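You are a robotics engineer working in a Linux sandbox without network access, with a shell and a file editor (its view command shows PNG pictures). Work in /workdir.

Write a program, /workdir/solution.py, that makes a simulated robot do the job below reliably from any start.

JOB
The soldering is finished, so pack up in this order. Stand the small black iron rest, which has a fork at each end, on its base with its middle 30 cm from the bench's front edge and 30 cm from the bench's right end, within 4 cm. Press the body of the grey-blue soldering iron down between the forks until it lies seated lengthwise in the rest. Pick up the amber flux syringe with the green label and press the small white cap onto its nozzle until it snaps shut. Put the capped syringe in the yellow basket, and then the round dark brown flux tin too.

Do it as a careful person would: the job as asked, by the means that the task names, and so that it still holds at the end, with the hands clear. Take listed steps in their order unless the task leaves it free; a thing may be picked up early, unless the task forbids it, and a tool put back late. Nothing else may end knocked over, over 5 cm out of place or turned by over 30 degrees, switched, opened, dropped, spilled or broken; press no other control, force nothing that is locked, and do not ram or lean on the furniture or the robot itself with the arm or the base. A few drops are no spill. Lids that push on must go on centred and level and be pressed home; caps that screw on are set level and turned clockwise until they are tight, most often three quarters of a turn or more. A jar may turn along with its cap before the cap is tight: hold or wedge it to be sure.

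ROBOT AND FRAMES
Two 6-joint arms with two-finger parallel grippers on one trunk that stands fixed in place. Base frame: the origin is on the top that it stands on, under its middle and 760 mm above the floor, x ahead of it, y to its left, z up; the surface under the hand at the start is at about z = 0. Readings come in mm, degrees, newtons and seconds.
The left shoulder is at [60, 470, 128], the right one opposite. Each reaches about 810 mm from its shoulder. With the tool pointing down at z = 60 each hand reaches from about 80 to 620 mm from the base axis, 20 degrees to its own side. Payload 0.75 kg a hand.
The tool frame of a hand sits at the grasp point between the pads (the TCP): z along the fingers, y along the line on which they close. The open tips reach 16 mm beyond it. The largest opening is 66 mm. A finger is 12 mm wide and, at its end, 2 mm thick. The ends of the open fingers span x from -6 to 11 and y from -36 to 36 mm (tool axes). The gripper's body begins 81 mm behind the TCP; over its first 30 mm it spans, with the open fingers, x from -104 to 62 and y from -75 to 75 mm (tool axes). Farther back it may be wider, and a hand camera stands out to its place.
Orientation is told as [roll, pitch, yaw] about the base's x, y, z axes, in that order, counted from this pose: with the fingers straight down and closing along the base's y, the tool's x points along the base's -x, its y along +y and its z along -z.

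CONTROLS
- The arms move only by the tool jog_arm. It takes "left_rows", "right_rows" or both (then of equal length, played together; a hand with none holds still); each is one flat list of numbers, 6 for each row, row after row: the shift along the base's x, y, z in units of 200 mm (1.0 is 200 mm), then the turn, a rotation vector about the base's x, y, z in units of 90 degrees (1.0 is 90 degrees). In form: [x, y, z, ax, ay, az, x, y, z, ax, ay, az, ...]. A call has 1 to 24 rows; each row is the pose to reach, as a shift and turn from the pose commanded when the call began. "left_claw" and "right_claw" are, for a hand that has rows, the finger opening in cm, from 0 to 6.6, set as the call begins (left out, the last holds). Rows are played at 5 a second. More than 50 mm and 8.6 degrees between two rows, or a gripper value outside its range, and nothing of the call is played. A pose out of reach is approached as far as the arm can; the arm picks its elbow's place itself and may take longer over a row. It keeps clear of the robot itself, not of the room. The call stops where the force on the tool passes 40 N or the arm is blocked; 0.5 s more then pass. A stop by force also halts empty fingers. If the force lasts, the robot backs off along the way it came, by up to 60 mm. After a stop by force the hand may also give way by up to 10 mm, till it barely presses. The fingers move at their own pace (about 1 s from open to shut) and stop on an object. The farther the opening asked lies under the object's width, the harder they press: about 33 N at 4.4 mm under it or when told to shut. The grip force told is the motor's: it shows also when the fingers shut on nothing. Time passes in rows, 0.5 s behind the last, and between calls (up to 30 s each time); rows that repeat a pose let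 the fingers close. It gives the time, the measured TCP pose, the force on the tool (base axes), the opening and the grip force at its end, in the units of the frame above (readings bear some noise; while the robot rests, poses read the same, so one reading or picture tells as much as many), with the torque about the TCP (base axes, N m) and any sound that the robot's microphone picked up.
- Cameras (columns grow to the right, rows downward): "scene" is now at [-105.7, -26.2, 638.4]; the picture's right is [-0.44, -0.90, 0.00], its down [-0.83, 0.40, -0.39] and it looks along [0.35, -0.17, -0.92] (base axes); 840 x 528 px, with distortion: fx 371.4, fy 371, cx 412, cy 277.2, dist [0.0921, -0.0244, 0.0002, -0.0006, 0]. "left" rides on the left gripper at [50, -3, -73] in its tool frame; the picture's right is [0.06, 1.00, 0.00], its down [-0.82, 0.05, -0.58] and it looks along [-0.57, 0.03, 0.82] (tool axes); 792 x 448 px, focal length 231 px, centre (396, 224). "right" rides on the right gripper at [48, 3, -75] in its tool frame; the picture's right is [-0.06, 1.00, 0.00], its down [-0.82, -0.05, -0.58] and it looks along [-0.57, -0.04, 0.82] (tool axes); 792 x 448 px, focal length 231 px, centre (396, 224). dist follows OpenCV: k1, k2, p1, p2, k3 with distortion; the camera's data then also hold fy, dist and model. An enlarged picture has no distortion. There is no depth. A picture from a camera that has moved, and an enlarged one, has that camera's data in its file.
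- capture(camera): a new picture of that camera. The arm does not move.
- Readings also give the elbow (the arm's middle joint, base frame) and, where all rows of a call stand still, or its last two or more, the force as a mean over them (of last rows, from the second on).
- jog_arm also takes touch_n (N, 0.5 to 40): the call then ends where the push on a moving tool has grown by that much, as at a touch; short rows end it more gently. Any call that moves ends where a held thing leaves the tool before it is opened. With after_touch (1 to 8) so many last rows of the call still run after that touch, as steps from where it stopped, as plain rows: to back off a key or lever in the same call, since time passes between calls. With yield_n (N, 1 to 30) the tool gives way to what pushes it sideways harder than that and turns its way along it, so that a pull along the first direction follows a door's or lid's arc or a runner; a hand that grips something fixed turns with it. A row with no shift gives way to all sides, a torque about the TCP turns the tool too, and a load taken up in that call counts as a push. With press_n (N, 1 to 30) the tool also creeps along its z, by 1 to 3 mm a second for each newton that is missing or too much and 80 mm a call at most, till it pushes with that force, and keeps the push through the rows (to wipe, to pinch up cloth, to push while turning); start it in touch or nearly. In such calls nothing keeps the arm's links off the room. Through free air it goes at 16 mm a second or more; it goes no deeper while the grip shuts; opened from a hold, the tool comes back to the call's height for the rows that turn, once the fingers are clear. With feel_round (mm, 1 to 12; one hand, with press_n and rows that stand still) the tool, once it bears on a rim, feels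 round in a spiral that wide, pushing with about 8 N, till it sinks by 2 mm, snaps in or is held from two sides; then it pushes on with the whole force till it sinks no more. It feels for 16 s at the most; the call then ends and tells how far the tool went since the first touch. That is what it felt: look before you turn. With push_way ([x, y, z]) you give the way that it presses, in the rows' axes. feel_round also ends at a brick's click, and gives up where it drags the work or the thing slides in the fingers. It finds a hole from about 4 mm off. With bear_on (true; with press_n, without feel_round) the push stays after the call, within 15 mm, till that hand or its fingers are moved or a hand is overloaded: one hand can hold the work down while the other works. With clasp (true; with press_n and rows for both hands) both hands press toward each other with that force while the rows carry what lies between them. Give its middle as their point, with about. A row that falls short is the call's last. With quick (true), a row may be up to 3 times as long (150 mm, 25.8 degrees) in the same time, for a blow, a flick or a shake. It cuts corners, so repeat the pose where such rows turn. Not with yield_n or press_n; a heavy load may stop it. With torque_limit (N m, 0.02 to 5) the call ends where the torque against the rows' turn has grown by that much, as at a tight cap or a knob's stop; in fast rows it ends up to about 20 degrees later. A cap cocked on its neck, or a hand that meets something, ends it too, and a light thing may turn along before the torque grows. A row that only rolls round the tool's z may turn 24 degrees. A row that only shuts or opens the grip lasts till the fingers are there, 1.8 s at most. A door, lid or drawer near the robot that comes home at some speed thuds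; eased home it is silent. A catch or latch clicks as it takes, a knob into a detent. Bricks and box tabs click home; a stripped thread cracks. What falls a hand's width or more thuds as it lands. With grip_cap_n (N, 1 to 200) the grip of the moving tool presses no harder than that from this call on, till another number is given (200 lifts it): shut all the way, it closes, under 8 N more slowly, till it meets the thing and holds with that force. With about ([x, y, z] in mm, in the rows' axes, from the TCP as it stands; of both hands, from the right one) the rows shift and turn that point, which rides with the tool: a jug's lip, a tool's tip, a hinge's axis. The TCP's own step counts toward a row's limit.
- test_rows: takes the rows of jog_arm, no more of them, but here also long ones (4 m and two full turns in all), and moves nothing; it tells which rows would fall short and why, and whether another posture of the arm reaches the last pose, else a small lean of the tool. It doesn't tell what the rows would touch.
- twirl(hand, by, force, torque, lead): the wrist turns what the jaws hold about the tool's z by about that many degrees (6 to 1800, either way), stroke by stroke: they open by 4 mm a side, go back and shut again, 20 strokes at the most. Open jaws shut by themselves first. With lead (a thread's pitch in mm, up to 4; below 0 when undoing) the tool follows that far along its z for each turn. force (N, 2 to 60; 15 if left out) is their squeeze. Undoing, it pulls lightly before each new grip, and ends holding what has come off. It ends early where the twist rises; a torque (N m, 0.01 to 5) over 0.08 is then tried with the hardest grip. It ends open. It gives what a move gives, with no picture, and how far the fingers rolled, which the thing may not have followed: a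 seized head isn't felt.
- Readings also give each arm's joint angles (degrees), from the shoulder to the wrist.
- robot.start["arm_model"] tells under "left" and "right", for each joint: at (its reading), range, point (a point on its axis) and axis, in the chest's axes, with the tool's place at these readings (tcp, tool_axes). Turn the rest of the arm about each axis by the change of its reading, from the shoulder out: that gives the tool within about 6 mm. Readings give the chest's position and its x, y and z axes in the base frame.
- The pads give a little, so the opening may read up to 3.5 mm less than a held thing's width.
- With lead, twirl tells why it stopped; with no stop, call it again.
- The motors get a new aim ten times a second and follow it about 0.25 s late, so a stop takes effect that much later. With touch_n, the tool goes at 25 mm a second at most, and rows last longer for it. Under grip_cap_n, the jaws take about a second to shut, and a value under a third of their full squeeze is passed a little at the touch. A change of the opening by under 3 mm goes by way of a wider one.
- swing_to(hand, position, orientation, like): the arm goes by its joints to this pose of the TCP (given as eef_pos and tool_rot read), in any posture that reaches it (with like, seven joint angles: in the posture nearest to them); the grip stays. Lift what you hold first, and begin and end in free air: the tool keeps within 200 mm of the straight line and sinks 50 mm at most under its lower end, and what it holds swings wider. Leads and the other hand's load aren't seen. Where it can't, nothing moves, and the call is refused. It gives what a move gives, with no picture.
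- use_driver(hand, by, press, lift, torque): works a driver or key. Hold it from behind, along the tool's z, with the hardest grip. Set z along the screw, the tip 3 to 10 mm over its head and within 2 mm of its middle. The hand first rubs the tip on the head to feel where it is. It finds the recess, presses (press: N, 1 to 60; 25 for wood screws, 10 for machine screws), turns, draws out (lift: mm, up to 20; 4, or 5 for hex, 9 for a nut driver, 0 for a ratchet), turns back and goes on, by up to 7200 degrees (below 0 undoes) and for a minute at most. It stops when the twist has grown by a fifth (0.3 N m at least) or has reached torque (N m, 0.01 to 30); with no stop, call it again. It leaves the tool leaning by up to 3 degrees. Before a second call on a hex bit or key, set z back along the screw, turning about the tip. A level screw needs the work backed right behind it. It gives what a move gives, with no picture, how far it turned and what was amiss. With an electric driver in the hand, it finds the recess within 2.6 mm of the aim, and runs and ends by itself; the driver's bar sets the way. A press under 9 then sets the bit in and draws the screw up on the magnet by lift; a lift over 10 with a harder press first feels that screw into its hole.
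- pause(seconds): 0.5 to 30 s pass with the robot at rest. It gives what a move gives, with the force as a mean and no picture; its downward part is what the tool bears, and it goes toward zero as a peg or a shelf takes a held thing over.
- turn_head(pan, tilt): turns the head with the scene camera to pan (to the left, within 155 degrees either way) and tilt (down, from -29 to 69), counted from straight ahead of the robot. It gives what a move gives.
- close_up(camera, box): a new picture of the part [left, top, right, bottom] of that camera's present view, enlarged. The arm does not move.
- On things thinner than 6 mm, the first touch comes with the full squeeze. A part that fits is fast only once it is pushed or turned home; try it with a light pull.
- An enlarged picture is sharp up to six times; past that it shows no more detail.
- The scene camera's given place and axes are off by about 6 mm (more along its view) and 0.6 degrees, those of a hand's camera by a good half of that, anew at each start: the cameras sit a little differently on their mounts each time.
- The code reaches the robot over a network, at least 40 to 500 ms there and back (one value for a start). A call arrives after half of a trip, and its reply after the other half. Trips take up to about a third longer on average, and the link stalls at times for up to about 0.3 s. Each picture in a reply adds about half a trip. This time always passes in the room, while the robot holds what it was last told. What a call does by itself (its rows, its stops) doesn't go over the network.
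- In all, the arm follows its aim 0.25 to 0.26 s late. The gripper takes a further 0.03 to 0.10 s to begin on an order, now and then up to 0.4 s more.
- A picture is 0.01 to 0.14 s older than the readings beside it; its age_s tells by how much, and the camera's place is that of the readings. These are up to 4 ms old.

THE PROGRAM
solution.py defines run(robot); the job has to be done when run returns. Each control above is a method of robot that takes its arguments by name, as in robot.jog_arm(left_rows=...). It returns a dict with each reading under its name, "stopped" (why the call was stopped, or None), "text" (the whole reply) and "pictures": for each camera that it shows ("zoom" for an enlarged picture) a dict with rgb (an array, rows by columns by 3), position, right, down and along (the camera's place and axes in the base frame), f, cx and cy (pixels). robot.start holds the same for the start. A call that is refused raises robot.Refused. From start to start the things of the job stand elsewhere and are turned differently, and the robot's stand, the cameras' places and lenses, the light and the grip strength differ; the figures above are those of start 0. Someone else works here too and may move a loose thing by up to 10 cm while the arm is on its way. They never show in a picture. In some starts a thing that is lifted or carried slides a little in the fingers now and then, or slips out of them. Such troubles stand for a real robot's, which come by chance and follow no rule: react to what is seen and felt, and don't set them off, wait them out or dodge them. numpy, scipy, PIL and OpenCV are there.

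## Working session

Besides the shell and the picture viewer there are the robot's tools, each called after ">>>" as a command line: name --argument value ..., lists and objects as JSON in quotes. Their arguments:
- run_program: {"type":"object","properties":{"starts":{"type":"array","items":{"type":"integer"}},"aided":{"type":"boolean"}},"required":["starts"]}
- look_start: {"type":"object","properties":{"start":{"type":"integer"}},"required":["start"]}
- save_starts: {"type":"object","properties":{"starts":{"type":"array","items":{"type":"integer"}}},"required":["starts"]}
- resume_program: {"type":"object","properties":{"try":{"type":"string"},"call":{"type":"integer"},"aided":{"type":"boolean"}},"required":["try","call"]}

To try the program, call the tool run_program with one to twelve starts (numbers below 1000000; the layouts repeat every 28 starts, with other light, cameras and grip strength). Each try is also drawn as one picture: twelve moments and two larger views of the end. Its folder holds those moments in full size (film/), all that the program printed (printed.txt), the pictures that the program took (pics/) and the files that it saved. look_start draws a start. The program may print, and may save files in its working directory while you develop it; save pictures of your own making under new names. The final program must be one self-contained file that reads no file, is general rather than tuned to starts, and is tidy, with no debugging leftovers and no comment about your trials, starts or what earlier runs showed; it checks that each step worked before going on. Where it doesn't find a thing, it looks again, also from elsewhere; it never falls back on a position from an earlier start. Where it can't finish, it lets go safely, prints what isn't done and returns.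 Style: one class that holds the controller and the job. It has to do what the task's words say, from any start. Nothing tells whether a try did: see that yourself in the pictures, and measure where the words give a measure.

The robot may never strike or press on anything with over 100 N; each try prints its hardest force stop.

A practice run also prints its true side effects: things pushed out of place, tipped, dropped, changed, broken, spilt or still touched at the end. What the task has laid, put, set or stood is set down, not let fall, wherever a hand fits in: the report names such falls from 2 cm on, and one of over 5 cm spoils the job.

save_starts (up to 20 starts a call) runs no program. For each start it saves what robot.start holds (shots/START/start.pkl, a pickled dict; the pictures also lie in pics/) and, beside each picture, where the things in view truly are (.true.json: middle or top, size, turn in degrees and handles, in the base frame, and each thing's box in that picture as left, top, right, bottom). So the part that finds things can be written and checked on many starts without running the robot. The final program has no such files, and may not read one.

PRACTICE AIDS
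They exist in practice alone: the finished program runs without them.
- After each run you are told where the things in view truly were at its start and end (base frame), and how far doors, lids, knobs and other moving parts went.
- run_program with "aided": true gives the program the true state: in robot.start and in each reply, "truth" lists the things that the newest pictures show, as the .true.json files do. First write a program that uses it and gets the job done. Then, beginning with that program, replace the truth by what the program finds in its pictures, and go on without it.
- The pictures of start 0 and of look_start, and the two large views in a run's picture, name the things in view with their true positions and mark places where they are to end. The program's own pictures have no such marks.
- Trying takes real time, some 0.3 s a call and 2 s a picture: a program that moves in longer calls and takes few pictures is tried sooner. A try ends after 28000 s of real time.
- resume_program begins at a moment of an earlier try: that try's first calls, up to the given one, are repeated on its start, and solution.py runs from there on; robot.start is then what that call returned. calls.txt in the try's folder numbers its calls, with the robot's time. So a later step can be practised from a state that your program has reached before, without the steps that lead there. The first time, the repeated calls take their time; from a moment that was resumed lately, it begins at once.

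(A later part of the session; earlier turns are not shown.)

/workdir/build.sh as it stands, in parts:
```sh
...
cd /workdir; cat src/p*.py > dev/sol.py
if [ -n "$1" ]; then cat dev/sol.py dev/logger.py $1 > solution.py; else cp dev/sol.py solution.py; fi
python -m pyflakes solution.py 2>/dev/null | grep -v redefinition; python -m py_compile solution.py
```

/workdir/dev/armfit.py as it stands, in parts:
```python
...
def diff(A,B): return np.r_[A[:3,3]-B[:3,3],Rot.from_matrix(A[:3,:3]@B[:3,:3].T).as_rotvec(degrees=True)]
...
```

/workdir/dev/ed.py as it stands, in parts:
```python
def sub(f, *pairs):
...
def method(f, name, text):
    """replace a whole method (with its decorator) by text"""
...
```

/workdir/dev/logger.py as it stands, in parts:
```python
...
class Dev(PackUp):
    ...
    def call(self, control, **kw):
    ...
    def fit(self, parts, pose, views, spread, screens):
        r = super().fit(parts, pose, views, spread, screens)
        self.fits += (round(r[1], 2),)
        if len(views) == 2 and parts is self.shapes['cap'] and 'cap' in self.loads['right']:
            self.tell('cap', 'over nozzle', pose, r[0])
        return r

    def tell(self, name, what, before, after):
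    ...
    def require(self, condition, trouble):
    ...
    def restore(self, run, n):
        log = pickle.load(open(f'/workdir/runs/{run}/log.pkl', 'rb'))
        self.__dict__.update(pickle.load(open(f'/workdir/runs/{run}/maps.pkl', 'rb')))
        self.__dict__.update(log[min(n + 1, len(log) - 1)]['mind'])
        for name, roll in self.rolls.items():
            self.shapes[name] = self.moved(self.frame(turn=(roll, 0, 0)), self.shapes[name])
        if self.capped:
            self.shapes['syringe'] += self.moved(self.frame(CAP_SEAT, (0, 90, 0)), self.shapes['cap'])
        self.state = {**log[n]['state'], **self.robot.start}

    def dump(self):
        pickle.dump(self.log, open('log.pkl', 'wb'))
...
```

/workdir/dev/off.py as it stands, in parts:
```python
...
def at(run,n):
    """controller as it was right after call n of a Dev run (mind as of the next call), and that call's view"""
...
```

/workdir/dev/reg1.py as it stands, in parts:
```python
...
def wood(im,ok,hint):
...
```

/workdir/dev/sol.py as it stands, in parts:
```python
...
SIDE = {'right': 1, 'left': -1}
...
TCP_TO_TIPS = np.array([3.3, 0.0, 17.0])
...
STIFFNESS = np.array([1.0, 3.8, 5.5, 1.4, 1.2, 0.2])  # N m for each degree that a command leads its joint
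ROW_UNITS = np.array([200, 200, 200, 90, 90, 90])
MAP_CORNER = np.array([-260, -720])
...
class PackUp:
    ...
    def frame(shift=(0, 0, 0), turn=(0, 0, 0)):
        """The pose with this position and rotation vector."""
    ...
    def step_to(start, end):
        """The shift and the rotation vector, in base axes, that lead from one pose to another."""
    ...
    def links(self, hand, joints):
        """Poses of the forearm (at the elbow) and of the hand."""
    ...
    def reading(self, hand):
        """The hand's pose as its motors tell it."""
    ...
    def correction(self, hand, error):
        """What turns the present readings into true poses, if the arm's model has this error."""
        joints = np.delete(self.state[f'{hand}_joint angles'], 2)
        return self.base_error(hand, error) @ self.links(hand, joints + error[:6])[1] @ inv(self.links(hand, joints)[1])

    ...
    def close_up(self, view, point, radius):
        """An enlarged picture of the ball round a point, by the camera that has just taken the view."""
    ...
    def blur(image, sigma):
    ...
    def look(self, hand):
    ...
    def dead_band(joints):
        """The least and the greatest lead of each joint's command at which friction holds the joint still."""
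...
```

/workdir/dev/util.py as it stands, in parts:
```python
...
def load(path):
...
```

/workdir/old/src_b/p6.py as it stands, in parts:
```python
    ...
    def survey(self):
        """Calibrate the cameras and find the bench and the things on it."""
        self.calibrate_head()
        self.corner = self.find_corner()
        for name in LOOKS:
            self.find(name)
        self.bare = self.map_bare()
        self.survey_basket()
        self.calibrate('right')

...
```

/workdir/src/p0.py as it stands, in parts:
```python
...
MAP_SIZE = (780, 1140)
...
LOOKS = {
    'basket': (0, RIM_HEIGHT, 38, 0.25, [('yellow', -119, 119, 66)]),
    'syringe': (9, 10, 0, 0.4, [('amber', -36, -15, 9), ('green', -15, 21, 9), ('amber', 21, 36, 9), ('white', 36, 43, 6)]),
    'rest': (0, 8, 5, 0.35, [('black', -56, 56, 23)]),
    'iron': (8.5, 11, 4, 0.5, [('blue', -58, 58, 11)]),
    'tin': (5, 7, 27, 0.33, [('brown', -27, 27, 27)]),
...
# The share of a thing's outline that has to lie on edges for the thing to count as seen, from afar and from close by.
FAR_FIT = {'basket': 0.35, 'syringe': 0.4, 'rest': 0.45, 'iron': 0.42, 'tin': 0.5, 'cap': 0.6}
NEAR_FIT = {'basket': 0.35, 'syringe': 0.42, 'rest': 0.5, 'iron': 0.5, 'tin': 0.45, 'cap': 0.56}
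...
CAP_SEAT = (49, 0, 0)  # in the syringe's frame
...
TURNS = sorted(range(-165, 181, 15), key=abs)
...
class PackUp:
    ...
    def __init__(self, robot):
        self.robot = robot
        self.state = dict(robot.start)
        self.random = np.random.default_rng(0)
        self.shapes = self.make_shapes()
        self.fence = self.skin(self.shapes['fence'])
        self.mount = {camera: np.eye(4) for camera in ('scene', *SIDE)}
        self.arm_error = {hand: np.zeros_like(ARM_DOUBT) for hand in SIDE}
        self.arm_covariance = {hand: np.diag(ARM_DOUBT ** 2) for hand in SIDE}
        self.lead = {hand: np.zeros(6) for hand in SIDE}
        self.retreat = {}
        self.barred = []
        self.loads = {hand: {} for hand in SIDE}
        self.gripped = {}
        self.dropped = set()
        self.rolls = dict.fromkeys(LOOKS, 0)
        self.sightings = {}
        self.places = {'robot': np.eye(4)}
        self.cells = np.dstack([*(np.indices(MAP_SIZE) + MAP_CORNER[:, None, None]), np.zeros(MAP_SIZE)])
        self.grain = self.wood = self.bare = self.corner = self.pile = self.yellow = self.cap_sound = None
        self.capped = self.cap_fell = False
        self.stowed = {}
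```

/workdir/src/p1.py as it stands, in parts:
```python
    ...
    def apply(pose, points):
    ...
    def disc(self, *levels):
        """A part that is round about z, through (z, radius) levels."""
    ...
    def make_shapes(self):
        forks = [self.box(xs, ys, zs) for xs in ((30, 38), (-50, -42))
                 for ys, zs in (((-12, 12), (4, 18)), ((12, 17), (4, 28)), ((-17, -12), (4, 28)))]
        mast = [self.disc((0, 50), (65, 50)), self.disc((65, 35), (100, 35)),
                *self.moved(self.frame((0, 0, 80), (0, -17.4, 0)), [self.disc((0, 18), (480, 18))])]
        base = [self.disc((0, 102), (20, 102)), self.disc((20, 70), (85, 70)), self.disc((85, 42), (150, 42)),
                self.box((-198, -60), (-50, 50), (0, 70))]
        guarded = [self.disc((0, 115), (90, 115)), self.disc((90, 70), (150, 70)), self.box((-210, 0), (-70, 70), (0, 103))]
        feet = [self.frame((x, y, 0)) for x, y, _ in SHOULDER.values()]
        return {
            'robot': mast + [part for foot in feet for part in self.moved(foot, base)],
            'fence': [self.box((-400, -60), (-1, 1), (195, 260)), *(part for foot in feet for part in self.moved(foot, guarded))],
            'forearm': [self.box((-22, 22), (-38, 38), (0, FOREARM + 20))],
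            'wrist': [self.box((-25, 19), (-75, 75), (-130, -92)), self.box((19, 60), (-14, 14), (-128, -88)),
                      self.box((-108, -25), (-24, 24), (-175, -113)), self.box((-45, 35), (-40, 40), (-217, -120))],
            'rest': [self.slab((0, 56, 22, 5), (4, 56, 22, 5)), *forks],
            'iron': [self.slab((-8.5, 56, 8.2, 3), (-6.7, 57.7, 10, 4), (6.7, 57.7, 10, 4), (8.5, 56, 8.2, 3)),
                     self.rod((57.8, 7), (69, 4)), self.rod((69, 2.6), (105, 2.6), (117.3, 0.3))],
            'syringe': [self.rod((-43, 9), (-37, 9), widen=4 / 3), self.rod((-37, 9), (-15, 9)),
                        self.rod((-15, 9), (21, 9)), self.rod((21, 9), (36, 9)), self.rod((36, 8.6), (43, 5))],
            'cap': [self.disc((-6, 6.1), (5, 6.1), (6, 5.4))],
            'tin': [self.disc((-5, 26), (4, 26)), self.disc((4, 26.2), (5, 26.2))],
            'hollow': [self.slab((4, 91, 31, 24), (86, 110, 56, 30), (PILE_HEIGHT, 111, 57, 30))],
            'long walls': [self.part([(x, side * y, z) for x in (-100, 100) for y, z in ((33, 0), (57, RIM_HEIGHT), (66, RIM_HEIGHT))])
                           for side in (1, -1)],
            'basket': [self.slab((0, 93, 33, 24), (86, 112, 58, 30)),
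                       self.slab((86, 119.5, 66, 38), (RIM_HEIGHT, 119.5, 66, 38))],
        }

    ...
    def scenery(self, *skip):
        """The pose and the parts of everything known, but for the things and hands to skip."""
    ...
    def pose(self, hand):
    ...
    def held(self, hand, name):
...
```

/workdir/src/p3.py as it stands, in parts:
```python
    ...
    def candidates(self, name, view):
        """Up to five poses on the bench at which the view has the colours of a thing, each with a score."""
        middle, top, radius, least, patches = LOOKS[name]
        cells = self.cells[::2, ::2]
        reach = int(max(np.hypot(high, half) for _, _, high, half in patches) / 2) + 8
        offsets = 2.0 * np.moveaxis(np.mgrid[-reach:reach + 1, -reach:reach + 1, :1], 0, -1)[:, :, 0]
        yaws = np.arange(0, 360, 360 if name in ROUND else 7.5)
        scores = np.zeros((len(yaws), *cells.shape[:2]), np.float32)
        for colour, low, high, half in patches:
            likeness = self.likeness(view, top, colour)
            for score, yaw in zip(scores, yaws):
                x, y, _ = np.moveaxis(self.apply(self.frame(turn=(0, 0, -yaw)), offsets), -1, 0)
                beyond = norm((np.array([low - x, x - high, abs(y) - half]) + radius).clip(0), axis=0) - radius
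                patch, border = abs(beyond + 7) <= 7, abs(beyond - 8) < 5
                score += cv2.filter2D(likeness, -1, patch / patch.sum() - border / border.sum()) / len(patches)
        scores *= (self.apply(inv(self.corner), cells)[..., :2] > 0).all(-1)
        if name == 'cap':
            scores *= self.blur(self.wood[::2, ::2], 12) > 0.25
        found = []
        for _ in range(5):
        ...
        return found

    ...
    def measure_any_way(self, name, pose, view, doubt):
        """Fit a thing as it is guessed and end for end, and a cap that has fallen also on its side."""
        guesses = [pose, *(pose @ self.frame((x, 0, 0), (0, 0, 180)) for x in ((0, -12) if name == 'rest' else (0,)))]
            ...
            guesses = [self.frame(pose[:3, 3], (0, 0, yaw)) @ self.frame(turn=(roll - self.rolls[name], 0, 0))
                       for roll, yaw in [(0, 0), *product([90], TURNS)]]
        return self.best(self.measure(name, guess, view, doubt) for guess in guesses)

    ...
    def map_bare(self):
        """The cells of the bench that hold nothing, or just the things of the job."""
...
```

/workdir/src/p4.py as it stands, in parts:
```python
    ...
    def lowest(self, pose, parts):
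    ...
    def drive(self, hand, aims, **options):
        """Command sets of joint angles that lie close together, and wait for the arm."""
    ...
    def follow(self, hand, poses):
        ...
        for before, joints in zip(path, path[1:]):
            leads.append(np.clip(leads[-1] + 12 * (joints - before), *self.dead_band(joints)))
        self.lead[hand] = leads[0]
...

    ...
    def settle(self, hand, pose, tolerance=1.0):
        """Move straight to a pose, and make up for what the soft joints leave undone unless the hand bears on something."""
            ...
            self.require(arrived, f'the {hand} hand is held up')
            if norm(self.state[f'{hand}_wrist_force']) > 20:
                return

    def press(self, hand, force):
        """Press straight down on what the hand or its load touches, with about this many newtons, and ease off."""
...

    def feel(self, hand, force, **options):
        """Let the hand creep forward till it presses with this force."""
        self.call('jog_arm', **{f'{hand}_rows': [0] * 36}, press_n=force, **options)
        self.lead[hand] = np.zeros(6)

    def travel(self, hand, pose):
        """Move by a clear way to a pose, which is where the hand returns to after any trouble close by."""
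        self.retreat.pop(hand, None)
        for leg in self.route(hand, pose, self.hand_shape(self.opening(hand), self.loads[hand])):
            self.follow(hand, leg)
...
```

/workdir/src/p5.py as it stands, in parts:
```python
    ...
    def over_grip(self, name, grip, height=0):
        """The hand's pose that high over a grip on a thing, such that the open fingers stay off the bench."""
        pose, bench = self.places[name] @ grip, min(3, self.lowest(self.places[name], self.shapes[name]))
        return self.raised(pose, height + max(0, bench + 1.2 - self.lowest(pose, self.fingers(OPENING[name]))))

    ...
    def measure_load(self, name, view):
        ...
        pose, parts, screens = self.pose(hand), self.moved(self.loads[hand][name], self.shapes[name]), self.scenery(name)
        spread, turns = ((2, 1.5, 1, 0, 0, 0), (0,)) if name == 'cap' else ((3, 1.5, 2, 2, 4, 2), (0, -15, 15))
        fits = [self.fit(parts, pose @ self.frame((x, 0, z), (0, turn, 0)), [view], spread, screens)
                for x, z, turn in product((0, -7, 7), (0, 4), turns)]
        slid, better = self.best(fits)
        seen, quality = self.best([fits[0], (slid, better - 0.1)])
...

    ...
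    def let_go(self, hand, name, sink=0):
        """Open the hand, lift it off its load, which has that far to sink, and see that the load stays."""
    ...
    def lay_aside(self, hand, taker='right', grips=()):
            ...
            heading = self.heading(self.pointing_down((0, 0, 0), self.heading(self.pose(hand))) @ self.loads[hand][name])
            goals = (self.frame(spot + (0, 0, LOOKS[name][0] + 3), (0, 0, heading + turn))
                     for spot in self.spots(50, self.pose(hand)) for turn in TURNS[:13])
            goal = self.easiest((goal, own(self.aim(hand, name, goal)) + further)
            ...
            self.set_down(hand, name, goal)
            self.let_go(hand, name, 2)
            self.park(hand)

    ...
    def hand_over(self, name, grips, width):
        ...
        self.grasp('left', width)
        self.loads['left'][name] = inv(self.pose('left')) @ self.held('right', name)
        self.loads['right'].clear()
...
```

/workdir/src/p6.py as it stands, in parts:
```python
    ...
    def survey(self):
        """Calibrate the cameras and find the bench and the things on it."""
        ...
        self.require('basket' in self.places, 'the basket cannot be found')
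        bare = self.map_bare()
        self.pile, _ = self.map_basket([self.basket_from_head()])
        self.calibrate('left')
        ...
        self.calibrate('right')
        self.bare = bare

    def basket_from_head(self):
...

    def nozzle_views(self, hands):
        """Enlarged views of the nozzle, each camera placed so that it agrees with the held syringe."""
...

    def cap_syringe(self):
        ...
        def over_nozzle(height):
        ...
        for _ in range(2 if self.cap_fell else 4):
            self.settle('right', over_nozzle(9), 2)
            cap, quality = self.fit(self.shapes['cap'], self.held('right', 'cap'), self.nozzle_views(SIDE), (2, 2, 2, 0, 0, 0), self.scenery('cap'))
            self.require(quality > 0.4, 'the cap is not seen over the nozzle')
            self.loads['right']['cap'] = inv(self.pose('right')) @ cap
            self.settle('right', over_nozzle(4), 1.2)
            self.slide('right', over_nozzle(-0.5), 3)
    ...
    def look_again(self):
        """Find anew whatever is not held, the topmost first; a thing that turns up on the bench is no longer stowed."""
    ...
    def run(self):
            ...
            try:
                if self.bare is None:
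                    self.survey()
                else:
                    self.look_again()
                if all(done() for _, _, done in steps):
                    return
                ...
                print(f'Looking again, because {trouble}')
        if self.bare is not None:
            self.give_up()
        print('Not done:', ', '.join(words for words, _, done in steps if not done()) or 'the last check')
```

```bash
cd /workdir && cat > dev/t70.py <<'E'
from off import *
log=pickle.load(open('runs/028_start52/log.pkl','rb'))
for i in range(256,263):
    l=log[i]; kw=l['kw']
    for k,v in kw.items():
        if k.endswith('rows'):
            r=np.reshape(v,(-1,6))*ROW_UNITS
            print(i,l['name'],k,len(r),'first',r[0],'last',r[-1], 'maxstep',abs(np.diff(r,axis=0)).max(0))
            h=k[:-5]; print('   joints',l['state'][h+'_joint angles'],'lead',l['mind']['lead'][h], l['state']['text'][-300:].replace('\n','|') if l['state']['stopped'] else '')
    if not any(k.endswith('rows') for k in kw): print(i,l['name'],kw)
print(log[261]['mind']['lead'])
E
python dev/t70.py; sed -n 255,263p runs/028_start52/calls.txt
```

```text
256 capture {'camera': 'left'}
257 capture {'camera': 'scene'}
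258 jog_arm left_rows 9 first [0.6  0.42 6.82 0.28 0.76 0.18] last [-0.61 18.16 91.69  3.9   5.64 -0.93] maxstep [ 0.8   5.09 23.02  0.98  1.34  0.42]
   joints [84.6, 49.9, 0.0, 31.4, 2.6, 72.3, 5.2] lead [  1.65  -2.06  18.54  -6.7  -23.43   2.45] 
259 jog_arm left_rows 22 first [ -1.23   1.35 -13.73   0.92   1.19   0.96] last [-99.09 -24.18 -78.13  15.86  63.64  83.79] maxstep [ 5.88  2.26 26.17  2.06  3.87  5.14]
   joints [88.2, 54.3, 0.0, 36.6, 21.6, 61.9, 103.8] lead [ -3.67  -6.87  -6.55 -18.8   10.84 -98.67] 
260 jog_arm right_rows 6 first [ 4.72  3.1   2.46  0.42 -0.69 -0.14] last [ 7.03  4.74  3.33  0.58 -0.97 -0.3 ] maxstep [1.06 0.75 0.53 0.09 0.15 0.07]
   joints [34.1, -13.3, 0.0, 143.5, 0.4, 49.4, 89.6] lead [-0.17  0.43  0.43 -0.33  0.57 -0.63] 
261 jog_arm right_rows 6 first [ 1.47  0.96 11.91  0.62 -0.92 -0.1 ] last [ 0.85  0.48 29.7   0.61 -0.92 -0.11] maxstep [0.35 0.26 7.76 0.   0.   0.  ]
   joints [34.1, -16.9, 0.0, 140.8, 0.4, 55.6, 89.7] lead [-0.16  4.48  1.97 -0.19 -5.87 -0.26] 
262 jog_arm right_rows 19 first [-4.29 -0.76 -1.98 -0.29  0.61  2.17] last [-27.2   28.53  -4.98  -1.45   0.81  90.31] maxstep [1.97 2.58 0.48 0.15 0.09 6.43]
   joints [43.3, -16.3, 0.0, 140.2, 1.3, 57.1, 8.2] lead [-9.22 -1.01 -0.01 -1.11 -1.25 81.61] 
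{'right': array([-0.16,  4.48,  1.97, -0.19, -5.87, -0.26]), 'left': array([ 0.09,  0.1 , -0.56,  0.12, -0.19,  0.18])}
255 517.3 s jog_arm
256 517.8 s capture
257 520.3 s capture
258 534.4 s jog_arm
259 539.7 s jog_arm
260 542.3 s jog_arm
261 545.0 s jog_arm
262 549.8 s jog_arm
263 551.9 s jog_arm
```

```bash
cd /workdir && cat > dev/t70.py <<'E'
from off import *
J,_=at('028_start52',258); a=J.reading('left')@J.frame(-TCP_TO_TIPS); print(J.arm_error['left'])
K,_=at('028_start52',259); b=K.reading('left')@J.frame(-TCP_TO_TIPS)
print(J.step_to(a,b)); print(np.reshape(J.log[259]['kw']['left_rows'],(-1,6))*ROW_UNITS)
print(J.log[259]['state']['text'])
E
python dev/t70.py
```

```text
[-0.48 -0.03  0.45  1.63  0.11 -1.97  2.54  2.33 -0.53 -0.06 -0.36]
[-96.4  -20.4  -58.7   14.48  60.15  85.99]
[[ -1.23   1.35 -13.73   0.92   1.19   0.96]
 [ -6.99  -0.91 -39.9    2.98   3.71   3.71]
 [-12.33  -2.65 -47.61   3.39   7.24   8.13]
 [-18.22  -4.44 -50.     3.41  11.09  12.99]
 [-24.08  -6.16 -52.34   3.55  14.96  17.85]
 [-29.93  -7.83 -54.62   3.79  18.82  22.73]
 [-35.76  -9.45 -56.85   4.15  22.68  27.62]
 [-41.57 -11.01 -59.02   4.62  26.53  32.52]
 [-47.36 -12.52 -61.13   5.2   30.37  37.44]
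 [-53.12 -13.98 -63.19   5.89  34.18  42.38]
 [-58.86 -15.39 -65.2    6.7   37.96  47.34]
 [-64.57 -16.76 -67.15   7.62  41.71  52.32]
 [-70.24 -18.07 -69.05   8.65  45.41  57.33]
 [-75.89 -19.34 -70.9    9.8   49.06  62.37]
 [-81.5  -20.57 -72.71  11.06  52.66  67.43]
 [-87.07 -21.75 -74.46  12.44  56.19  72.53]
 [-92.6  -22.89 -76.17  13.94  59.65  77.67]
 [-96.44 -23.66 -77.33  15.05  62.02  81.27]
 [-98.59 -24.09 -77.98  15.71  63.34  83.31]
 [-99.09 -24.18 -78.13  15.86  63.64  83.79]
 [-99.09 -24.18 -78.13  15.86  63.64  83.79]
 [-99.09 -24.18 -78.13  15.86  63.64  83.79]]
time: 539.7
left_eef_pos: [16.2, -201.8, 84.7]
left_tool_rot: [-21.4, 27.3, 16.1]
left_wrist_force: [0.8, -12.2, 4.1]
left_mean force: [0.96, -12.18, 4.62]
left_torque: [0.34, 0.07, -0.17]
left_width: 15.8
left_grasp_force: 27.0
left_joint angles: [88.2, 54.3, 0.0, 36.6, 21.6, 61.9, 103.8]
left_elbow: [69.0, 191.9, 255.1]
right_eef_pos: [237.9, -349.9, 39.5]
right_tool_rot: [-0.5, 0.2, -55.4]
right_wrist_force: [-0.2, -0.7, 0.9]
right_mean force: [-0.85, -0.82, 0.84]
right_torque: [0.01, -0.02, 0.02]
right_width: 11.5
right_grasp_force: 26.7
right_joint angles: [33.9, -13.5, 0.0, 143.9, 0.3, 50.1, 89.0]
right_elbow: [50.1, -477.0, 434.0]
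left joints allow a turn about the tool's z of: [280.0, -70.0]
chest position: [-0.1, 0.2, 128.1]
chest axes: [[1.0, 0.0, 0.0], [0.0, 1.0, 0.0], [0.0, 0.0, 1.0]]
head pan, tilt: [0.0, 68.8]
```

```bash
cd /workdir && grep "spot True cap" runs/028_start36/dev.txt | cut -c1-170 | tail -5; cat > dev/t70.py <<'E'
from off import *
J,_=at('028_start36',300)
for p in ((247,273),(220,-100)):
  i,j=(np.array(p)-MAP_CORNER)//2
  print(p,[ (round(float(J.blur(J.wood[::2,::2],s)[i,j]),2), round(float(J.blur(J.bare[::2,::2],s)[i,j]),2)) for s in (4,8,12)])
import glob
for r in sorted(glob.glob('runs/02[5-8]_start*')):
    log=pickle.load(open(r+'/log.pkl','rb'))
    for i,l in enumerate(log):
        if 'press_n' in l['kw'] :
            h='right' if 'right_rows' in l['kw'] else 'left'
            if not l['state']['stopped']: print(r,i,l['kw']['press_n'],h,'before',log[i-1]['state'][h+'_wrist_force'],l['state'][h+'_wrist_force'],l['state']['stopped'], l['state'].get('heard'))
E
python dev/t70.py
```

```text
[258 t463]   fit spot True cap q (125, 0.81, 0.9, 0.43) at [ 223. -212.    6.] err [-0.1 -1.2  0. ] tilt 0
[294 t521]   fit spot True cap q (125, 0.91, 0.91, 0.46) at [ 226. -211.    6.] err [-0.1 -1.4  0. ] tilt 0
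[329 t580]   fit spot True cap90 q (125, 0.84, 0.91, 0.75) at [ 222. -172.    6.] err [ 0.  -0.7  0. ] tilt 90
[736 t1575]   fit spot True cap90 q (75, 0.46, 0.74, 0.54) at [247. 273.   6.] err [  9.3 215.5  -5. ] tilt 90
[807 t1723]   fit spot True cap90 q (75, 0.5, 0.71, 0.56) at [241. 276.   6.] err [  2.6 219.1  -5. ] tilt 90
(247, 273) [(0.0, 0.0), (0.04, 0.05), (0.14, 0.14)]
(220, -100) [(1.0, 1.0), (1.0, 1.0), (0.97, 1.0)]
runs/025_start73 150 14 right before [-0.6, 1.4, 13.7] [2.0, -4.8, 21.7] None snap
runs/025_start83 130 14 right before [-0.4, 0.0, 12.1] [-2.7, 13.6, 13.8] None snap
runs/027_start28 245 14 right before [1.8, 1.1, 5.6] [3.4, -2.9, 11.0] None thud
runs/027_start28 255 14 right before [0.4, 1.4, 7.6] [1.0, 0.7, 10.6] None thud
runs/027_start28 267 14 right before [1.8, 12.9, 2.7] [2.0, -11.8, 13.6] None thud
runs/027_start28 280 14 right before [-0.9, 0.6, 8.8] [-2.7, 10.5, 15.8] None thud
runs/027_start28 372 14 right before [-0.5, 0.5, 10.0] [3.6, -15.1, 11.0] None thud
runs/027_start28 385 14 right before [1.7, 0.6, 6.3] [3.8, 3.5, 12.6] None thud
runs/027_start28 396 14 right before [-0.4, 3.8, 10.2] [-0.5, 5.6, 16.3] None thud
runs/027_start28 407 14 right before [0.0, 1.8, 13.3] [3.4, 13.6, 15.5] None thud
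runs/027_start28 587 14 right before [0.8, -0.1, 5.8] [-6.6, 0.9, 17.3] None thud
runs/027_start28 597 14 right before [0.7, -0.3, 6.5] [1.1, 8.2, 18.1] None thud
runs/027_start28 608 14 right before [-1.0, 1.5, 9.2] [0.0, -4.5, 12.3] None thud
runs/027_start28 621 14 right before [-1.7, 0.3, 8.1] [0.2, 12.5, 11.4] None thud
runs/027_start28 710 14 right before [-0.1, -0.8, 4.5] [-1.3, -10.2, 17.8] None thud
runs/027_start28 721 14 right before [-0.3, 1.6, 8.0] [-2.1, 9.9, 9.4] None thud
runs/027_start28 733 14 right before [0.7, -0.8, 9.9] [3.4, 11.5, 16.7] None thud
runs/027_start28 745 14 right before [0.5, 1.4, 10.5] [-1.6, 16.1, 10.0] None thud
runs/027_start28 836 14 right before [0.4, -1.5, 4.5] [3.2, -14.1, 11.0] None thud
runs/027_start28 847 14 right before [-0.7, -4.4, 5.4] [-0.5, -5.1, 15.1] None thud
runs/027_start28 858 14 right before [-0.3, 0.7, 7.6] [0.2, 17.1, 16.3] None thud
runs/027_start28 870 14 right before [0.9, -1.0, 6.8] [2.3, -15.7, 12.8] None thud
runs/027_start28 959 14 right before [-0.2, 2.5, 7.5] [2.3, 24.2, 11.5] None thud
runs/027_start36 369 14 right before [0.0, 1.3, 5.7] [3.6, 1.8, 12.8] None None
runs/027_start36 382 14 right before [-0.9, 4.1, 8.0] [4.8, -0.7, 12.5] None None
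runs/027_start36 394 14 right before [-0.9, 10.8, 7.2] [3.7, 3.0, 13.5] None None
runs/027_start36 405 14 right before [0.9, -0.4, 6.3] [2.8, 11.4, 14.9] None None
runs/027_start36 567 14 right before [-0.1, 1.8, 6.2] [-3.1, -5.7, 15.0] None None
runs/027_start36 578 14 right before [-0.6, 0.5, 4.6] [-5.2, 8.2, 14.7] None None
runs/027_start36 590 14 right before [0.5, 0.1, 6.4] [-2.9, 5.6, 16.8] None None
runs/027_start36 601 14 right before [1.2, 0.3, 6.7] [0.3, 10.8, 13.5] None None
runs/027_start50 257 14 right before [1.3, 3.8, 7.9] [2.6, 7.6, 12.1] None None
runs/027_start50 267 14 right before [0.9, 3.1, 8.4] [1.0, -16.9, 12.5] None None
runs/027_start50 279 14 right before [0.6, 4.1, 8.8] [2.4, -15.9, 10.4] None None
runs/027_start50 290 14 right before [-1.5, 0.8, 7.7] [-0.2, -2.2, 20.5] None None
runs/027_start50 386 14 right before [0.9, 3.7, 7.9] [-2.0, -8.3, 16.3] None None
runs/027_start50 396 14 right before [0.1, 0.9, 8.1] [0.9, 13.3, 13.0] None None
runs/027_start50 408 14 right before [0.3, -0.4, 6.7] [5.9, -21.3, 13.1] None None
runs/027_start50 420 14 right before [0.7, 5.9, 11.4] [4.0, 10.8, 14.5] None None
runs/027_start50 509 14 right before [-0.5, 0.6, 7.7] [-2.8, 9.1, 12.7] None None
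runs/027_start50 523 14 right before [1.8, 3.0, 9.5] [2.7, -15.4, 12.6] None None
runs/027_start50 537 14 right before [0.9, 0.2, 7.8] [1.3, -15.9, 11.4] None None
runs/027_start50 548 14 right before [-0.7, 1.7, 8.9] [-2.3, -20.9, 15.4] None None
runs/027_start50 642 14 right before [1.6, -1.2, 5.9] [-0.9, -1.9, 17.7] None None
runs/027_start50 652 14 right before [-0.3, -0.3, 7.2] [2.5, -21.6, 15.3] None None
runs/027_start50 664 14 right before [-1.3, 6.4, 4.7] [-4.7, -5.0, 11.9] None None
runs/027_start50 674 14 right before [1.0, -1.5, 6.9] [-2.4, -2.3, 8.2] None None
runs/027_start50 844 14 right before [1.3, 0.2, 8.2] [-3.1, 2.7, 13.3] None None
runs/027_start50 855 14 right before [4.1, 7.4, 4.6] [5.6, 14.7, 12.7] None None
runs/027_start50 864 14 right before [0.8, 2.3, 12.7] [5.3, 10.0, 12.7] None None
runs/027_start50 876 14 right before [-0.2, -2.4, 9.5] [5.2, 12.3, 13.3] None None
runs/027_start50 967 14 right before [-0.7, 1.5, 5.3] [-3.1, -10.0, 11.7] None None
runs/027_start50 978 14 right before [-1.6, -2.2, 5.2] [-2.1, -6.5, 15.5] None None
runs/027_start50 988 14 right before [-1.0, -0.2, 9.0] [-0.1, -1.2, 8.1] None None
runs/027_start50 999 14 right before [1.7, 1.5, 6.7] [-1.8, -8.9, 10.9] None None
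runs/028_start36 440 14 right before [0.9, 1.3, 7.8] [2.7, 8.2, 14.8] None None
runs/028_start36 449 14 right before [-1.7, 1.4, 9.3] [2.4, 10.0, 14.4] None None
runs/028_start39 343 14 right before [-1.4, 1.9, 13.9] [-1.3, -12.8, 12.5] None None
runs/028_start39 354 14 right before [-1.4, 1.2, 19.1] [1.7, 12.6, 14.8] None None
runs/028_start47 367 14 right before [1.5, 9.8, 13.7] [-1.8, -22.7, 17.9] None None
runs/028_start47 377 14 right before [0.0, 3.8, 10.6] [-3.2, 4.9, 12.1] None None
runs/028_start47 526 14 right before [1.4, 3.5, 11.9] [0.2, -19.5, 7.7] None None
runs/028_start47 870 14 right before [0.4, -1.0, 6.2] [3.9, 9.8, 13.7] None None
runs/028_start50 279 14 right before [-0.3, 4.3, 7.3] [-5.7, -14.4, 13.7] None None
runs/028_start50 290 14 right before [1.2, 1.8, 8.4] [1.5, 10.1, 12.5] None None
```

```bash
cd /workdir && cat > dev/t70.py <<'E'
from off import *
J,_=at('028_start39',300)
def lead_for(self,hand,force,torque):
    joints = self.joints(hand)
    poses = [self.links(hand, joints + turn)[1] @ self.frame(-TCP_TO_TIPS) for turn in np.eye(7, 6) * 0.1]
    steps = np.array([self.step_to(poses[-1], pose) for pose in poses[:-1]]) / 0.1
    return -(np.degrees(steps[:, :3] @ force) / 1000 + steps[:, 3:] @ torque) / STIFFNESS
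A=[];B=[];Z=[]
for r in ('028_start39','028_start47','025_start73','025_start77'):
  log=pickle.load(open(f'runs/{r}/log.pkl','rb'))
  for i,l in enumerate(log[:-1]):
    for h in SIDE:
        if h+'_rows' in l['kw'] and log[i+1]['name']=='capture' or h+'_rows' in l['kw'] and l['state']['stopped']:
            J.state=l['state']
            est=np.mean(J.dead_band(J.joints(h)),0)+lead_for(J,h,l['state'][h+'_wrist_force'],l['state'][h+'_torque'])
            if l['state']['stopped']: Z.append(est)
            else: A.append(est);B.append(log[i+1]['mind']['lead'][h])
A=np.array(A);B=np.array(B)
print(len(A),'diff mean',(A-B).mean(0),'sd',(A-B).std(0),'sd of lead',B.std(0),'corr',[round(np.corrcoef(A[:,k],B[:,k])[0,1],2) for k in range(6)])
print(np.array(Z))
E
python dev/t70.py
```

```text
333 diff mean [ 0.05 -0.23 -0.06  0.02  0.02  0.03] sd [0.64 0.64 0.25 0.38 1.37 0.3 ] sd of lead [0.14 0.93 0.46 0.32 0.28 0.19] corr [np.float64(0.11), np.float64(0.72), np.float64(0.9), np.float64(-0.02), np.float64(0.15), np.float64(0.02)]
[[-0.05  0.34 -0.18 -0.    0.12 -0.11]
 [-0.82  0.37 -0.49  0.33 -0.89  0.5 ]
 [-0.06  0.22  0.04 -0.    0.36  0.3 ]
 [-0.21  0.08 -0.15 -0.01  0.46 -0.04]
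 [-0.12  0.26 -0.04  0.02  0.47  0.03]
 [-0.32  0.09 -0.22 -0.05  0.01  0.26]]
```

```bash
cd /workdir && cp -r src old/src_h && cat > dev/x.py <<'E'
from ed import *
sub('src/p0.py',
 ("        self.grain = self.wood = self.bare = self.corner = self.pile = self.yellow = self.cap_sound = None\n        self.capped = self.cap_fell = False\n",
  "        self.bare = np.zeros(MAP_SIZE, np.uint8)\n        self.grain = self.wood = self.corner = self.pile = self.yellow = self.cap_sound = None\n        self.surveyed = self.capped = self.cap_fell = False\n"),
 ("'tin': 0.5, 'cap': 0.6}", "'tin': 0.5, 'cap': 0.62}"))
sub('src/p1.py', ("self.disc((-6, 6.1), (5, 6.1), (6, 5.4))", "self.disc((-6, 5.65), (-5, 6.2), (5, 6.2), (6, 5.65))"))
sub('src/p3.py',
 ("scores *= self.blur(self.wood[::2, ::2], 12) > 0.25", "scores *= self.blur((self.wood | self.bare)[::2, ::2], 8) > 0.3"),
 ("a cap that has fallen also on its side", "a cap that has fallen also on its edge or side"),
 ("product([90], TURNS)", "product((47, 90), TURNS)"))
sub('src/p4.py',
 ("leads[-1] + 12 * (joints - before), ", "leads[-1] + np.clip(12 * (joints - before), -1.3, 1.3), "),
 ("""            if norm(self.state[f'{hand}_wrist_force']) > 20:
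                return
""", """            if norm(self.state[f'{hand}_wrist_force']) > 20:
                self.ease_off(hand)
                return
"""))
method('src/p4.py', 'press', '''
    def push_lead(self, hand, force):
        """How far the commands have to lead the joints for a hand to press straight down with this many newtons."""
        joints = self.joints(hand)
        heights = np.array([self.links(hand, joints + turn)[1][2, 3] for turn in np.eye(7, 6) * 0.1])
        return force * (heights[-1] - heights[:-1]) / np.radians(0.1) / 1000 / STIFFNESS

    def ease_off(self, hand):
        joints = self.joints(hand)
        self.drive(hand, joints + np.linspace(self.lead[hand], np.mean(self.dead_band(joints), axis=0), 4)[1:])

    def press(self, hand, force):
        """Press straight down on what the hand or its load touches, and ease off."""
        start = self.joints(hand) + self.lead[hand]
        self.drive(hand, np.linspace(start, start + self.push_lead(hand, force), 6)[1:])
        self.ease_off(hand)
''')
method('src/p4.py', 'feel', '''
    def feel(self, hand, force, **options):
        """Let the hand creep down till it presses with this force, and ease off."""
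        if self.call('jog_arm', **{f'{hand}_rows': [0] * 36}, press_n=force, **options)['stopped']:
            self.lead[hand] = np.zeros(6)
        else:
            self.lead[hand] = self.push_lead(hand, force)
            self.ease_off(hand)
''')
sub('src/p5.py',
 ("min(3, self.lowest(self.places[name], self.shapes[name]))", "np.clip(self.lowest(self.places[name], self.shapes[name]), 0, 3)"),
 ("""        spread, turns = ((2, 1.5, 1, 0, 0, 0), (0,)) if name == 'cap' else ((3, 1.5, 2, 2, 4, 2), (0, -15, 15))
        fits = [self.fit(parts, pose @ self.frame((x, 0, z), (0, turn, 0)), [view], spread, screens)
                for x, z, turn in product((0, -7, 7), (0, 4), turns)]
""", """        spread, slips = (3, 1.5, 2, 2, 4, 2), product((0, -7, 7), (0, 4), (0, -15, 15))
        if name == 'cap':
            spread, slips = (2, 1.5, 1, 0, 0, 0), [(0, 0, 0)]
        fits = [self.fit(parts, pose @ self.frame((x, 0, z), (0, turn, 0)), [view], spread, screens) for x, z, turn in slips]
"""),
 ("""            goals = (self.frame(spot + (0, 0, LOOKS[name][0] + 3), (0, 0, heading + turn))
""", """            sink = 0 if name == 'cap' else 2
            goals = (self.frame(spot + (0, 0, LOOKS[name][0] + sink + 1), (0, 0, heading + turn))
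"""),
 ("self.let_go(hand, name, 2)", "self.let_go(hand, name, sink)"),
 ("self.loads['left'][name] = inv(self.pose('left')) @ self.held('right', name)", "self.loads['left'][name] = inv(grip)"))
method('src/p6.py', 'nozzle_views', '''
    def measure_over_nozzle(self):
        """Measure the syringe from both hands, and then the cap over it, with each view made to agree with the syringe."""
        parts, screens = self.shapes['syringe'], self.scenery('syringe')
        views = [self.close_up(self.look(hand), self.apply(self.held('left', 'syringe'), CAP_SEAT), 32) for hand in SIDE]
        syringe, _ = self.fit(parts, self.held('left', 'syringe'), views, (4, 4, 4, 0, 2, 0), screens)
        for view in views:
            seen, quality = self.fit(parts, syringe, [view], (1.5, 1.5, 1.5, 0, 0, 0), screens)
            self.require(quality > 0.4, 'the nozzle is not seen')
            view['pose'] = syringe @ inv(seen) @ view['pose']
        self.loads['left']['syringe'] = inv(self.pose('left')) @ syringe
        cap, quality = self.fit(self.shapes['cap'], self.held('right', 'cap'), views, (2, 2, 2, 0, 0, 0), self.scenery('cap'))
        self.require(quality > 0.4, 'the cap is not seen over the nozzle')
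        self.loads['right']['cap'] = inv(self.pose('right')) @ cap
''')
sub('src/p6.py',
 ("""            self.settle('right', over_nozzle(9), 2)
            cap, quality = self.fit(self.shapes['cap'], self.held('right', 'cap'), self.nozzle_views(SIDE), (2, 2, 2, 0, 0, 0), self.scenery('cap'))
            self.require(quality > 0.4, 'the cap is not seen over the nozzle')
            self.loads['right']['cap'] = inv(self.pose('right')) @ cap
""", """            self.settle('right', over_nozzle(10), 2)
            self.measure_over_nozzle()
"""),
 ("        bare = self.map_bare()\n", "        self.bare = self.map_bare()\n"),
 ("        self.bare = bare\n", "        self.surveyed = True\n"),
 ("""                if self.bare is None:
                    self.survey()
                else:
                    self.look_again()
""", """                if self.surveyed:
                    self.look_again()
                else:
                    self.survey()
"""),
 ("        if self.bare is not None:\n", "        if self.surveyed:\n"))
sub('dev/logger.py',
 ("""        if len(views) == 2 and parts is self.shapes['cap'] and 'cap' in self.loads['right']:
            self.tell('cap', 'over nozzle', pose, r[0])
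""", """        for name in ('cap', 'syringe'):
            if len(views) == 2 and parts is self.shapes[name] and 'cap' in self.loads['right'] and 'syringe' in self.loads['left']:
                self.tell(name, 'over nozzle', pose, r[0])
"""),
 ("        self.state = {**log[n]['state'], **self.robot.start}\n", "        self.state = {**log[n]['state'], **self.robot.start}\n        self.surveyed = True\n"))
E
python dev/x.py && ./build.sh dev/full.py
grep -n "'tin'" src/p5.py | head
```

```text
(no output)
```

>>> run_program --starts '[84,85,86,87,88,89,90,91,92,93,94,95]'

```text
start 84: the program ran to its end; ended at 481 s after 215 calls; force stops 0; side effects: none; picture: runs/029_start84/film.png
truly, at the start (base frame, mm): soldering iron rest middle [365.0, -118.0, 14.0], turned 167.0 degrees; cordless soldering iron middle [32.0, -224.0, 9.0], turned 97.0 degrees; iron rest top [359.0, -117.0, 18.0], turned 167.0 degrees; flux syringe middle [121.0, -166.0, 9.0], turned -81.0 degrees; yellow basket middle [275.0, 120.0, 47.0], turned -90.0 degrees; burnt flux tin middle [115.0, 11.0, 5.0], turned -12.0 degrees; yellow tester screwdriver middle [408.0, 471.0, 9.0], turned 40.0 degrees; green precision screwdriver middle [475.0, 421.0, 10.0], turned -6.0 degrees; power bank button middle [364.0, -395.0, 19.0], slid to -0.0 (shut 0.0, open 2.0); yellow precision screwdriver middle [471.0, 465.0, 10.0], turned -156.0 degrees; black SIM tray middle [461.0, 480.0, 3.0], turned 118.0 degrees; charging board middle [280.0, -370.0, 3.0], turned -90.0 degrees; charger power button middle [427.0, -282.0, 25.0], slid to -0.0 (shut 0.0, open 2.0); thin grey flex strip middle [470.0, 400.0, 3.0], turned -16.0 degrees; blue rear housing middle [426.0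, 590.0, 10.0], turned 48.0 degrees; silver SIM tray middle [512.0, 437.0, 3.0], turned -134.0 degrees
truly, at the end (base frame, mm): soldering iron rest middle [236.0, -221.0, 14.0], turned 137.0 degrees; repair bench top [294.0, 117.0, 0.0], turned -90.0 degrees; cordless soldering iron middle [232.0, -219.0, 27.0], turned 137.0 degrees; iron rest top [232.0, -217.0, 18.0], turned 137.0 degrees; flux syringe middle [273.0, 154.0, 14.0], turned 152.0 degrees; yellow basket middle [275.0, 120.0, 47.0], turned -90.0 degrees; burnt flux tin middle [273.0, 166.0, 26.0], turned 141.0 degrees; soldering iron power button middle [281.0, -265.0, 36.0], slid to -0.0 (shut 0.0, open 2.0); charging board middle [280.0, -370.0, 3.0], turned -90.0 degrees; red opened phone middle [260.0, 300.0, 4.0], turned 0.0 degrees; long tweezers middle [294.0, 196.0, 98.0], turned -92.0 degrees; yellow tester screwdriver middle [408.0, 471.0, 9.0], turned 40.0 degrees; dark rubber block middle [276.0, 115.0, 101.0], turned -87.0 degrees; blue pry tool middle [243.0, 146.0, 10.0], turned -92.0 degrees; charger power button middle [427.0, -282.0, 25.0], slid to -0.0 (shut 0.0, open 2.0); wireless power bank middle [445.0, -370.0, 9.0], turned -90.0 degrees
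truly, parts that move: power bank button slides from 0 (shut) to 2 (open) mm: -0 at the start, -0 to -0 on the way, -0 at the end; charger power button slides from 0 (shut) to 2 (open) mm: -0 at the start, -0 to -0 on the way, -0 at the end; soldering iron power button slides from 0 (shut) to 2 (open) mm: -0 at the start, -0 to -0 on the way, -0 at the end; hot plate dial turns from -50 (shut) to 50 (open) degrees: -50 at the start, -50 to -50 on the way, -50 at the end; hot plate power button slides from 0 (shut) to 2 (open) mm: -0 at the start, -0 to -0 on the way, -0 at the end; charger lid turns from 0 (shut) to 105 (open) degrees: -0 at the start, -0 to -0 on the way, -0 at the end

start 85: the program ran to its end; ended at 468 s after 218 calls; force stops 0; side effects: none; picture: runs/029_start85/film.png
truly, at the start (base frame, mm): soldering iron rest middle [346.0, -103.0, 14.0], turned -140.0 degrees; repair bench top [294.0, 117.0, 0.0], turned -90.0 degrees; cordless soldering iron middle [81.0, -290.0, 9.0], turned -41.0 degrees; iron rest top [341.0, -107.0, 18.0], turned -140.0 degrees; flux syringe middle [121.0, -166.0, 9.0], turned -81.0 degrees; yellow basket middle [275.0, 120.0, 47.0], turned -90.0 degrees; burnt flux tin middle [188.0, -50.0, 5.0], turned 168.0 degrees; yellow tester screwdriver middle [408.0, 471.0, 9.0], turned 40.0 degrees; green precision screwdriver middle [475.0, 421.0, 10.0], turned -6.0 degrees; charging board middle [280.0, -370.0, 3.0], turned -90.0 degrees; power bank button middle [364.0, -395.0, 19.0], slid to -0.0 (shut 0.0, open 2.0); black SIM tray middle [461.0, 480.0, 3.0], turned 118.0 degrees; blue rear housing middle [426.0, 590.0, 10.0], turned 48.0 degrees; long tweezers middle [294.0,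 196.0, 98.0], turned -92.0 degrees; red opened phone middle [260.0, 300.0, 4.0], turned 0.0 degrees; yellow precision screwdriver middle [471.0, 465.0, 10.0], turned -156.0 degrees
truly, at the end (base frame, mm): soldering iron rest middle [237.0, -220.0, 14.0], turned -141.0 degrees; repair bench top [294.0, 117.0, 0.0], turned -90.0 degrees; cordless soldering iron middle [228.0, -226.0, 27.0], turned -141.0 degrees; iron rest top [232.0, -223.0, 18.0], turned -141.0 degrees; flux syringe middle [270.0, 177.0, 37.0], turned 173.0 degrees; yellow basket middle [275.0, 120.0, 47.0], turned -90.0 degrees; burnt flux tin middle [285.0, 156.0, 30.0], turned 81.0 degrees; red opened phone middle [260.0, 300.0, 4.0], turned 0.0 degrees; charging board middle [280.0, -370.0, 3.0], turned -90.0 degrees; long tweezers middle [294.0, 196.0, 98.0], turned -92.0 degrees; syringe cap middle [232.0, 182.0, 68.0], turned -7.0 degrees; soldering iron power button middle [281.0, -184.0, 36.0], slid to -0.0 (shut 0.0, open 2.0); yellow tester screwdriver middle [408.0, 471.0, 9.0], turned 40.0 degrees; dark rubber block middle [276.0, 115.0, 101.0], turned -87.0 degrees; blue pry tool middle [255.0, 144.0, 9.0], turned -90.0 degrees; charger power button middle [427.0, -282.0, 25.0], slid to -0.0 (shut 0.0, open 2.0)
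truly, parts that move: power bank button slides from 0 (shut) to 2 (open) mm: -0 at the start, -0 to -0 on the way, -0 at the end; left phone screw turns from 0 (shut) to 1080 (open) degrees: 1080 at the start, 1080 to 1080 on the way, 1080 at the end; soldering iron power button slides from 0 (shut) to 2 (open) mm: -0 at the start, -0 to -0 on the way, -0 at the end; hot plate dial turns from -50 (shut) to 50 (open) degrees: -50 at the start, -50 to -50 on the way, -50 at the end; charger power button slides from 0 (shut) to 2 (open) mm: -0 at the start, -0 to -0 on the way, -0 at the end; charger lid turns from 0 (shut) to 105 (open) degrees: -0 at the start, -0 to -0 on the way, -0 at the end; hot plate power button slides from 0 (shut) to 2 (open) mm: -0 at the start, -0 to -0 on the way, -0 at the end

start 86: the program ran to its end; ended at 600 s after 277 calls; force stops 0; side effects: none; picture: runs/029_start86/film.png
truly, at the start (base frame, mm): soldering iron rest middle [300.0, -201.0, 14.0], turned 133.0 degrees; cordless soldering iron middle [62.0, -323.0, 9.0], turned 166.0 degrees; iron rest top [296.0, -197.0, 18.0], turned 133.0 degrees; flux syringe middle [121.0, -216.0, 9.0], turned -81.0 degrees; yellow basket middle [275.0, 70.0, 47.0], turned -90.0 degrees; burnt flux tin middle [4.0, -117.0, 5.0], turned 170.0 degrees; power bank button middle [364.0, -445.0, 19.0], slid to -0.0 (shut 0.0, open 2.0); charger power button middle [427.0, -332.0, 25.0], slid to -0.0 (shut 0.0, open 2.0); yellow tester screwdriver middle [408.0, 421.0, 9.0], turned 40.0 degrees; blue rear housing middle [426.0, 540.0, 10.0], turned 48.0 degrees; wireless power bank middle [445.0, -420.0, 9.0], turned -90.0 degrees; black SIM tray middle [461.0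, 430.0, 3.0], turned 118.0 degrees; yellow precision screwdriver middle [471.0, 415.0, 10.0], turned -156.0 degrees; green precision screwdriver middle [475.0, 371.0, 10.0], turned -6.0 degrees; black and silver mid-frame middle [500.0, 519.0, 5.0], turned -26.0 degrees; charger lid middle [486.0, -299.0, 33.0], turned to -0.0 degrees (shut 0.0, open 105.0)
truly, at the end (base frame, mm): soldering iron rest middle [235.0, -272.0, 14.0], turned 124.0 degrees; repair bench top [294.0, 67.0, 0.0], turned -90.0 degrees; cordless soldering iron middle [230.0, -263.0, 27.0], turned 125.0 degrees; iron rest top [232.0, -267.0, 18.0], turned 124.0 degrees; flux syringe middle [269.0, 134.0, 37.0], turned -178.0 degrees; yellow basket middle [274.0, 70.0, 47.0], turned -90.0 degrees; burnt flux tin middle [281.0, 95.0, 29.0], turned -25.0 degrees; soldering iron power button middle [268.0, -319.0, 36.0], slid to -0.0 (shut 0.0, open 2.0); charging board middle [280.0, -420.0, 3.0], turned -90.0 degrees; red opened phone middle [260.0, 250.0, 4.0], turned 0.0 degrees; power bank button middle [364.0, -445.0, 19.0], slid to -0.0 (shut 0.0, open 2.0); yellow tester screwdriver middle [408.0, 421.0, 9.0], turned 40.0 degrees; long tweezers middle [294.0, 146.0, 98.0], turned -92.0 degrees; syringe cap middle [231.0, 132.0, 68.0], turned 91.0 degrees; charger power button middle [427.0, -332.0, 25.0], slid to -0.0 (shut 0.0, open 2.0); green precision screwdriver middle [475.0, 371.0, 10.0], turned -6.0 degrees
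truly, parts that move: power bank button slides from 0 (shut) to 2 (open) mm: -0 at the start, -0 to -0 on the way, -0 at the end; charger power button slides from 0 (shut) to 2 (open) mm: -0 at the start, -0 to -0 on the way, -0 at the end; charger lid turns from 0 (shut) to 105 (open) degrees: -0 at the start, -0 to -0 on the way, -0 at the end; soldering iron power button slides from 0 (shut) to 2 (open) mm: -0 at the start, -0 to -0 on the way, -0 at the end; hot plate dial turns from -50 (shut) to 50 (open) degrees: -50 at the start, -50 to -50 on the way, -50 at the end; hot plate power button slides from 0 (shut) to 2 (open) mm: -0 at the start, -0 to -0 on the way, -0 at the end
Looking again, because the rest is not where it was

start 87: the program ran to its end; ended at 534 s after 251 calls; force stops 0; side effects: none; picture: runs/029_start87/film.png
truly, at the start (base frame, mm): soldering iron rest middle [317.0, -145.0, 14.0], turned -31.0 degrees; cordless soldering iron middle [26.0, -193.0, 9.0], turned 94.0 degrees; iron rest top [322.0, -148.0, 18.0], turned -31.0 degrees; flux syringe middle [121.0, -166.0, 9.0], turned -81.0 degrees; yellow basket middle [275.0, 120.0, 47.0], turned -90.0 degrees; burnt flux tin middle [113.0, -42.0, 5.0], turned -107.0 degrees; power bank button middle [364.0, -395.0, 19.0], slid to -0.0 (shut 0.0, open 2.0); yellow tester screwdriver middle [408.0, 471.0, 9.0], turned 40.0 degrees; green precision screwdriver middle [475.0, 421.0, 10.0], turned -6.0 degrees; yellow precision screwdriver middle [471.0, 465.0, 10.0], turned -156.0 degrees; black SIM tray middle [461.0, 480.0, 3.0], turned 118.0 degrees; wireless power bank middle [445.0, -370.0, 9.0], turned -90.0 degrees; charger power button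 middle [427.0, -282.0, 25.0], slid to -0.0 (shut 0.0, open 2.0); thin grey flex strip middle [470.0, 400.0, 3.0], turned -16.0 degrees; blue rear housing middle [426.0, 590.0, 10.0], turned 48.0 degrees; charging board middle [280.0, -370.0, 3.0], turned -90.0 degrees
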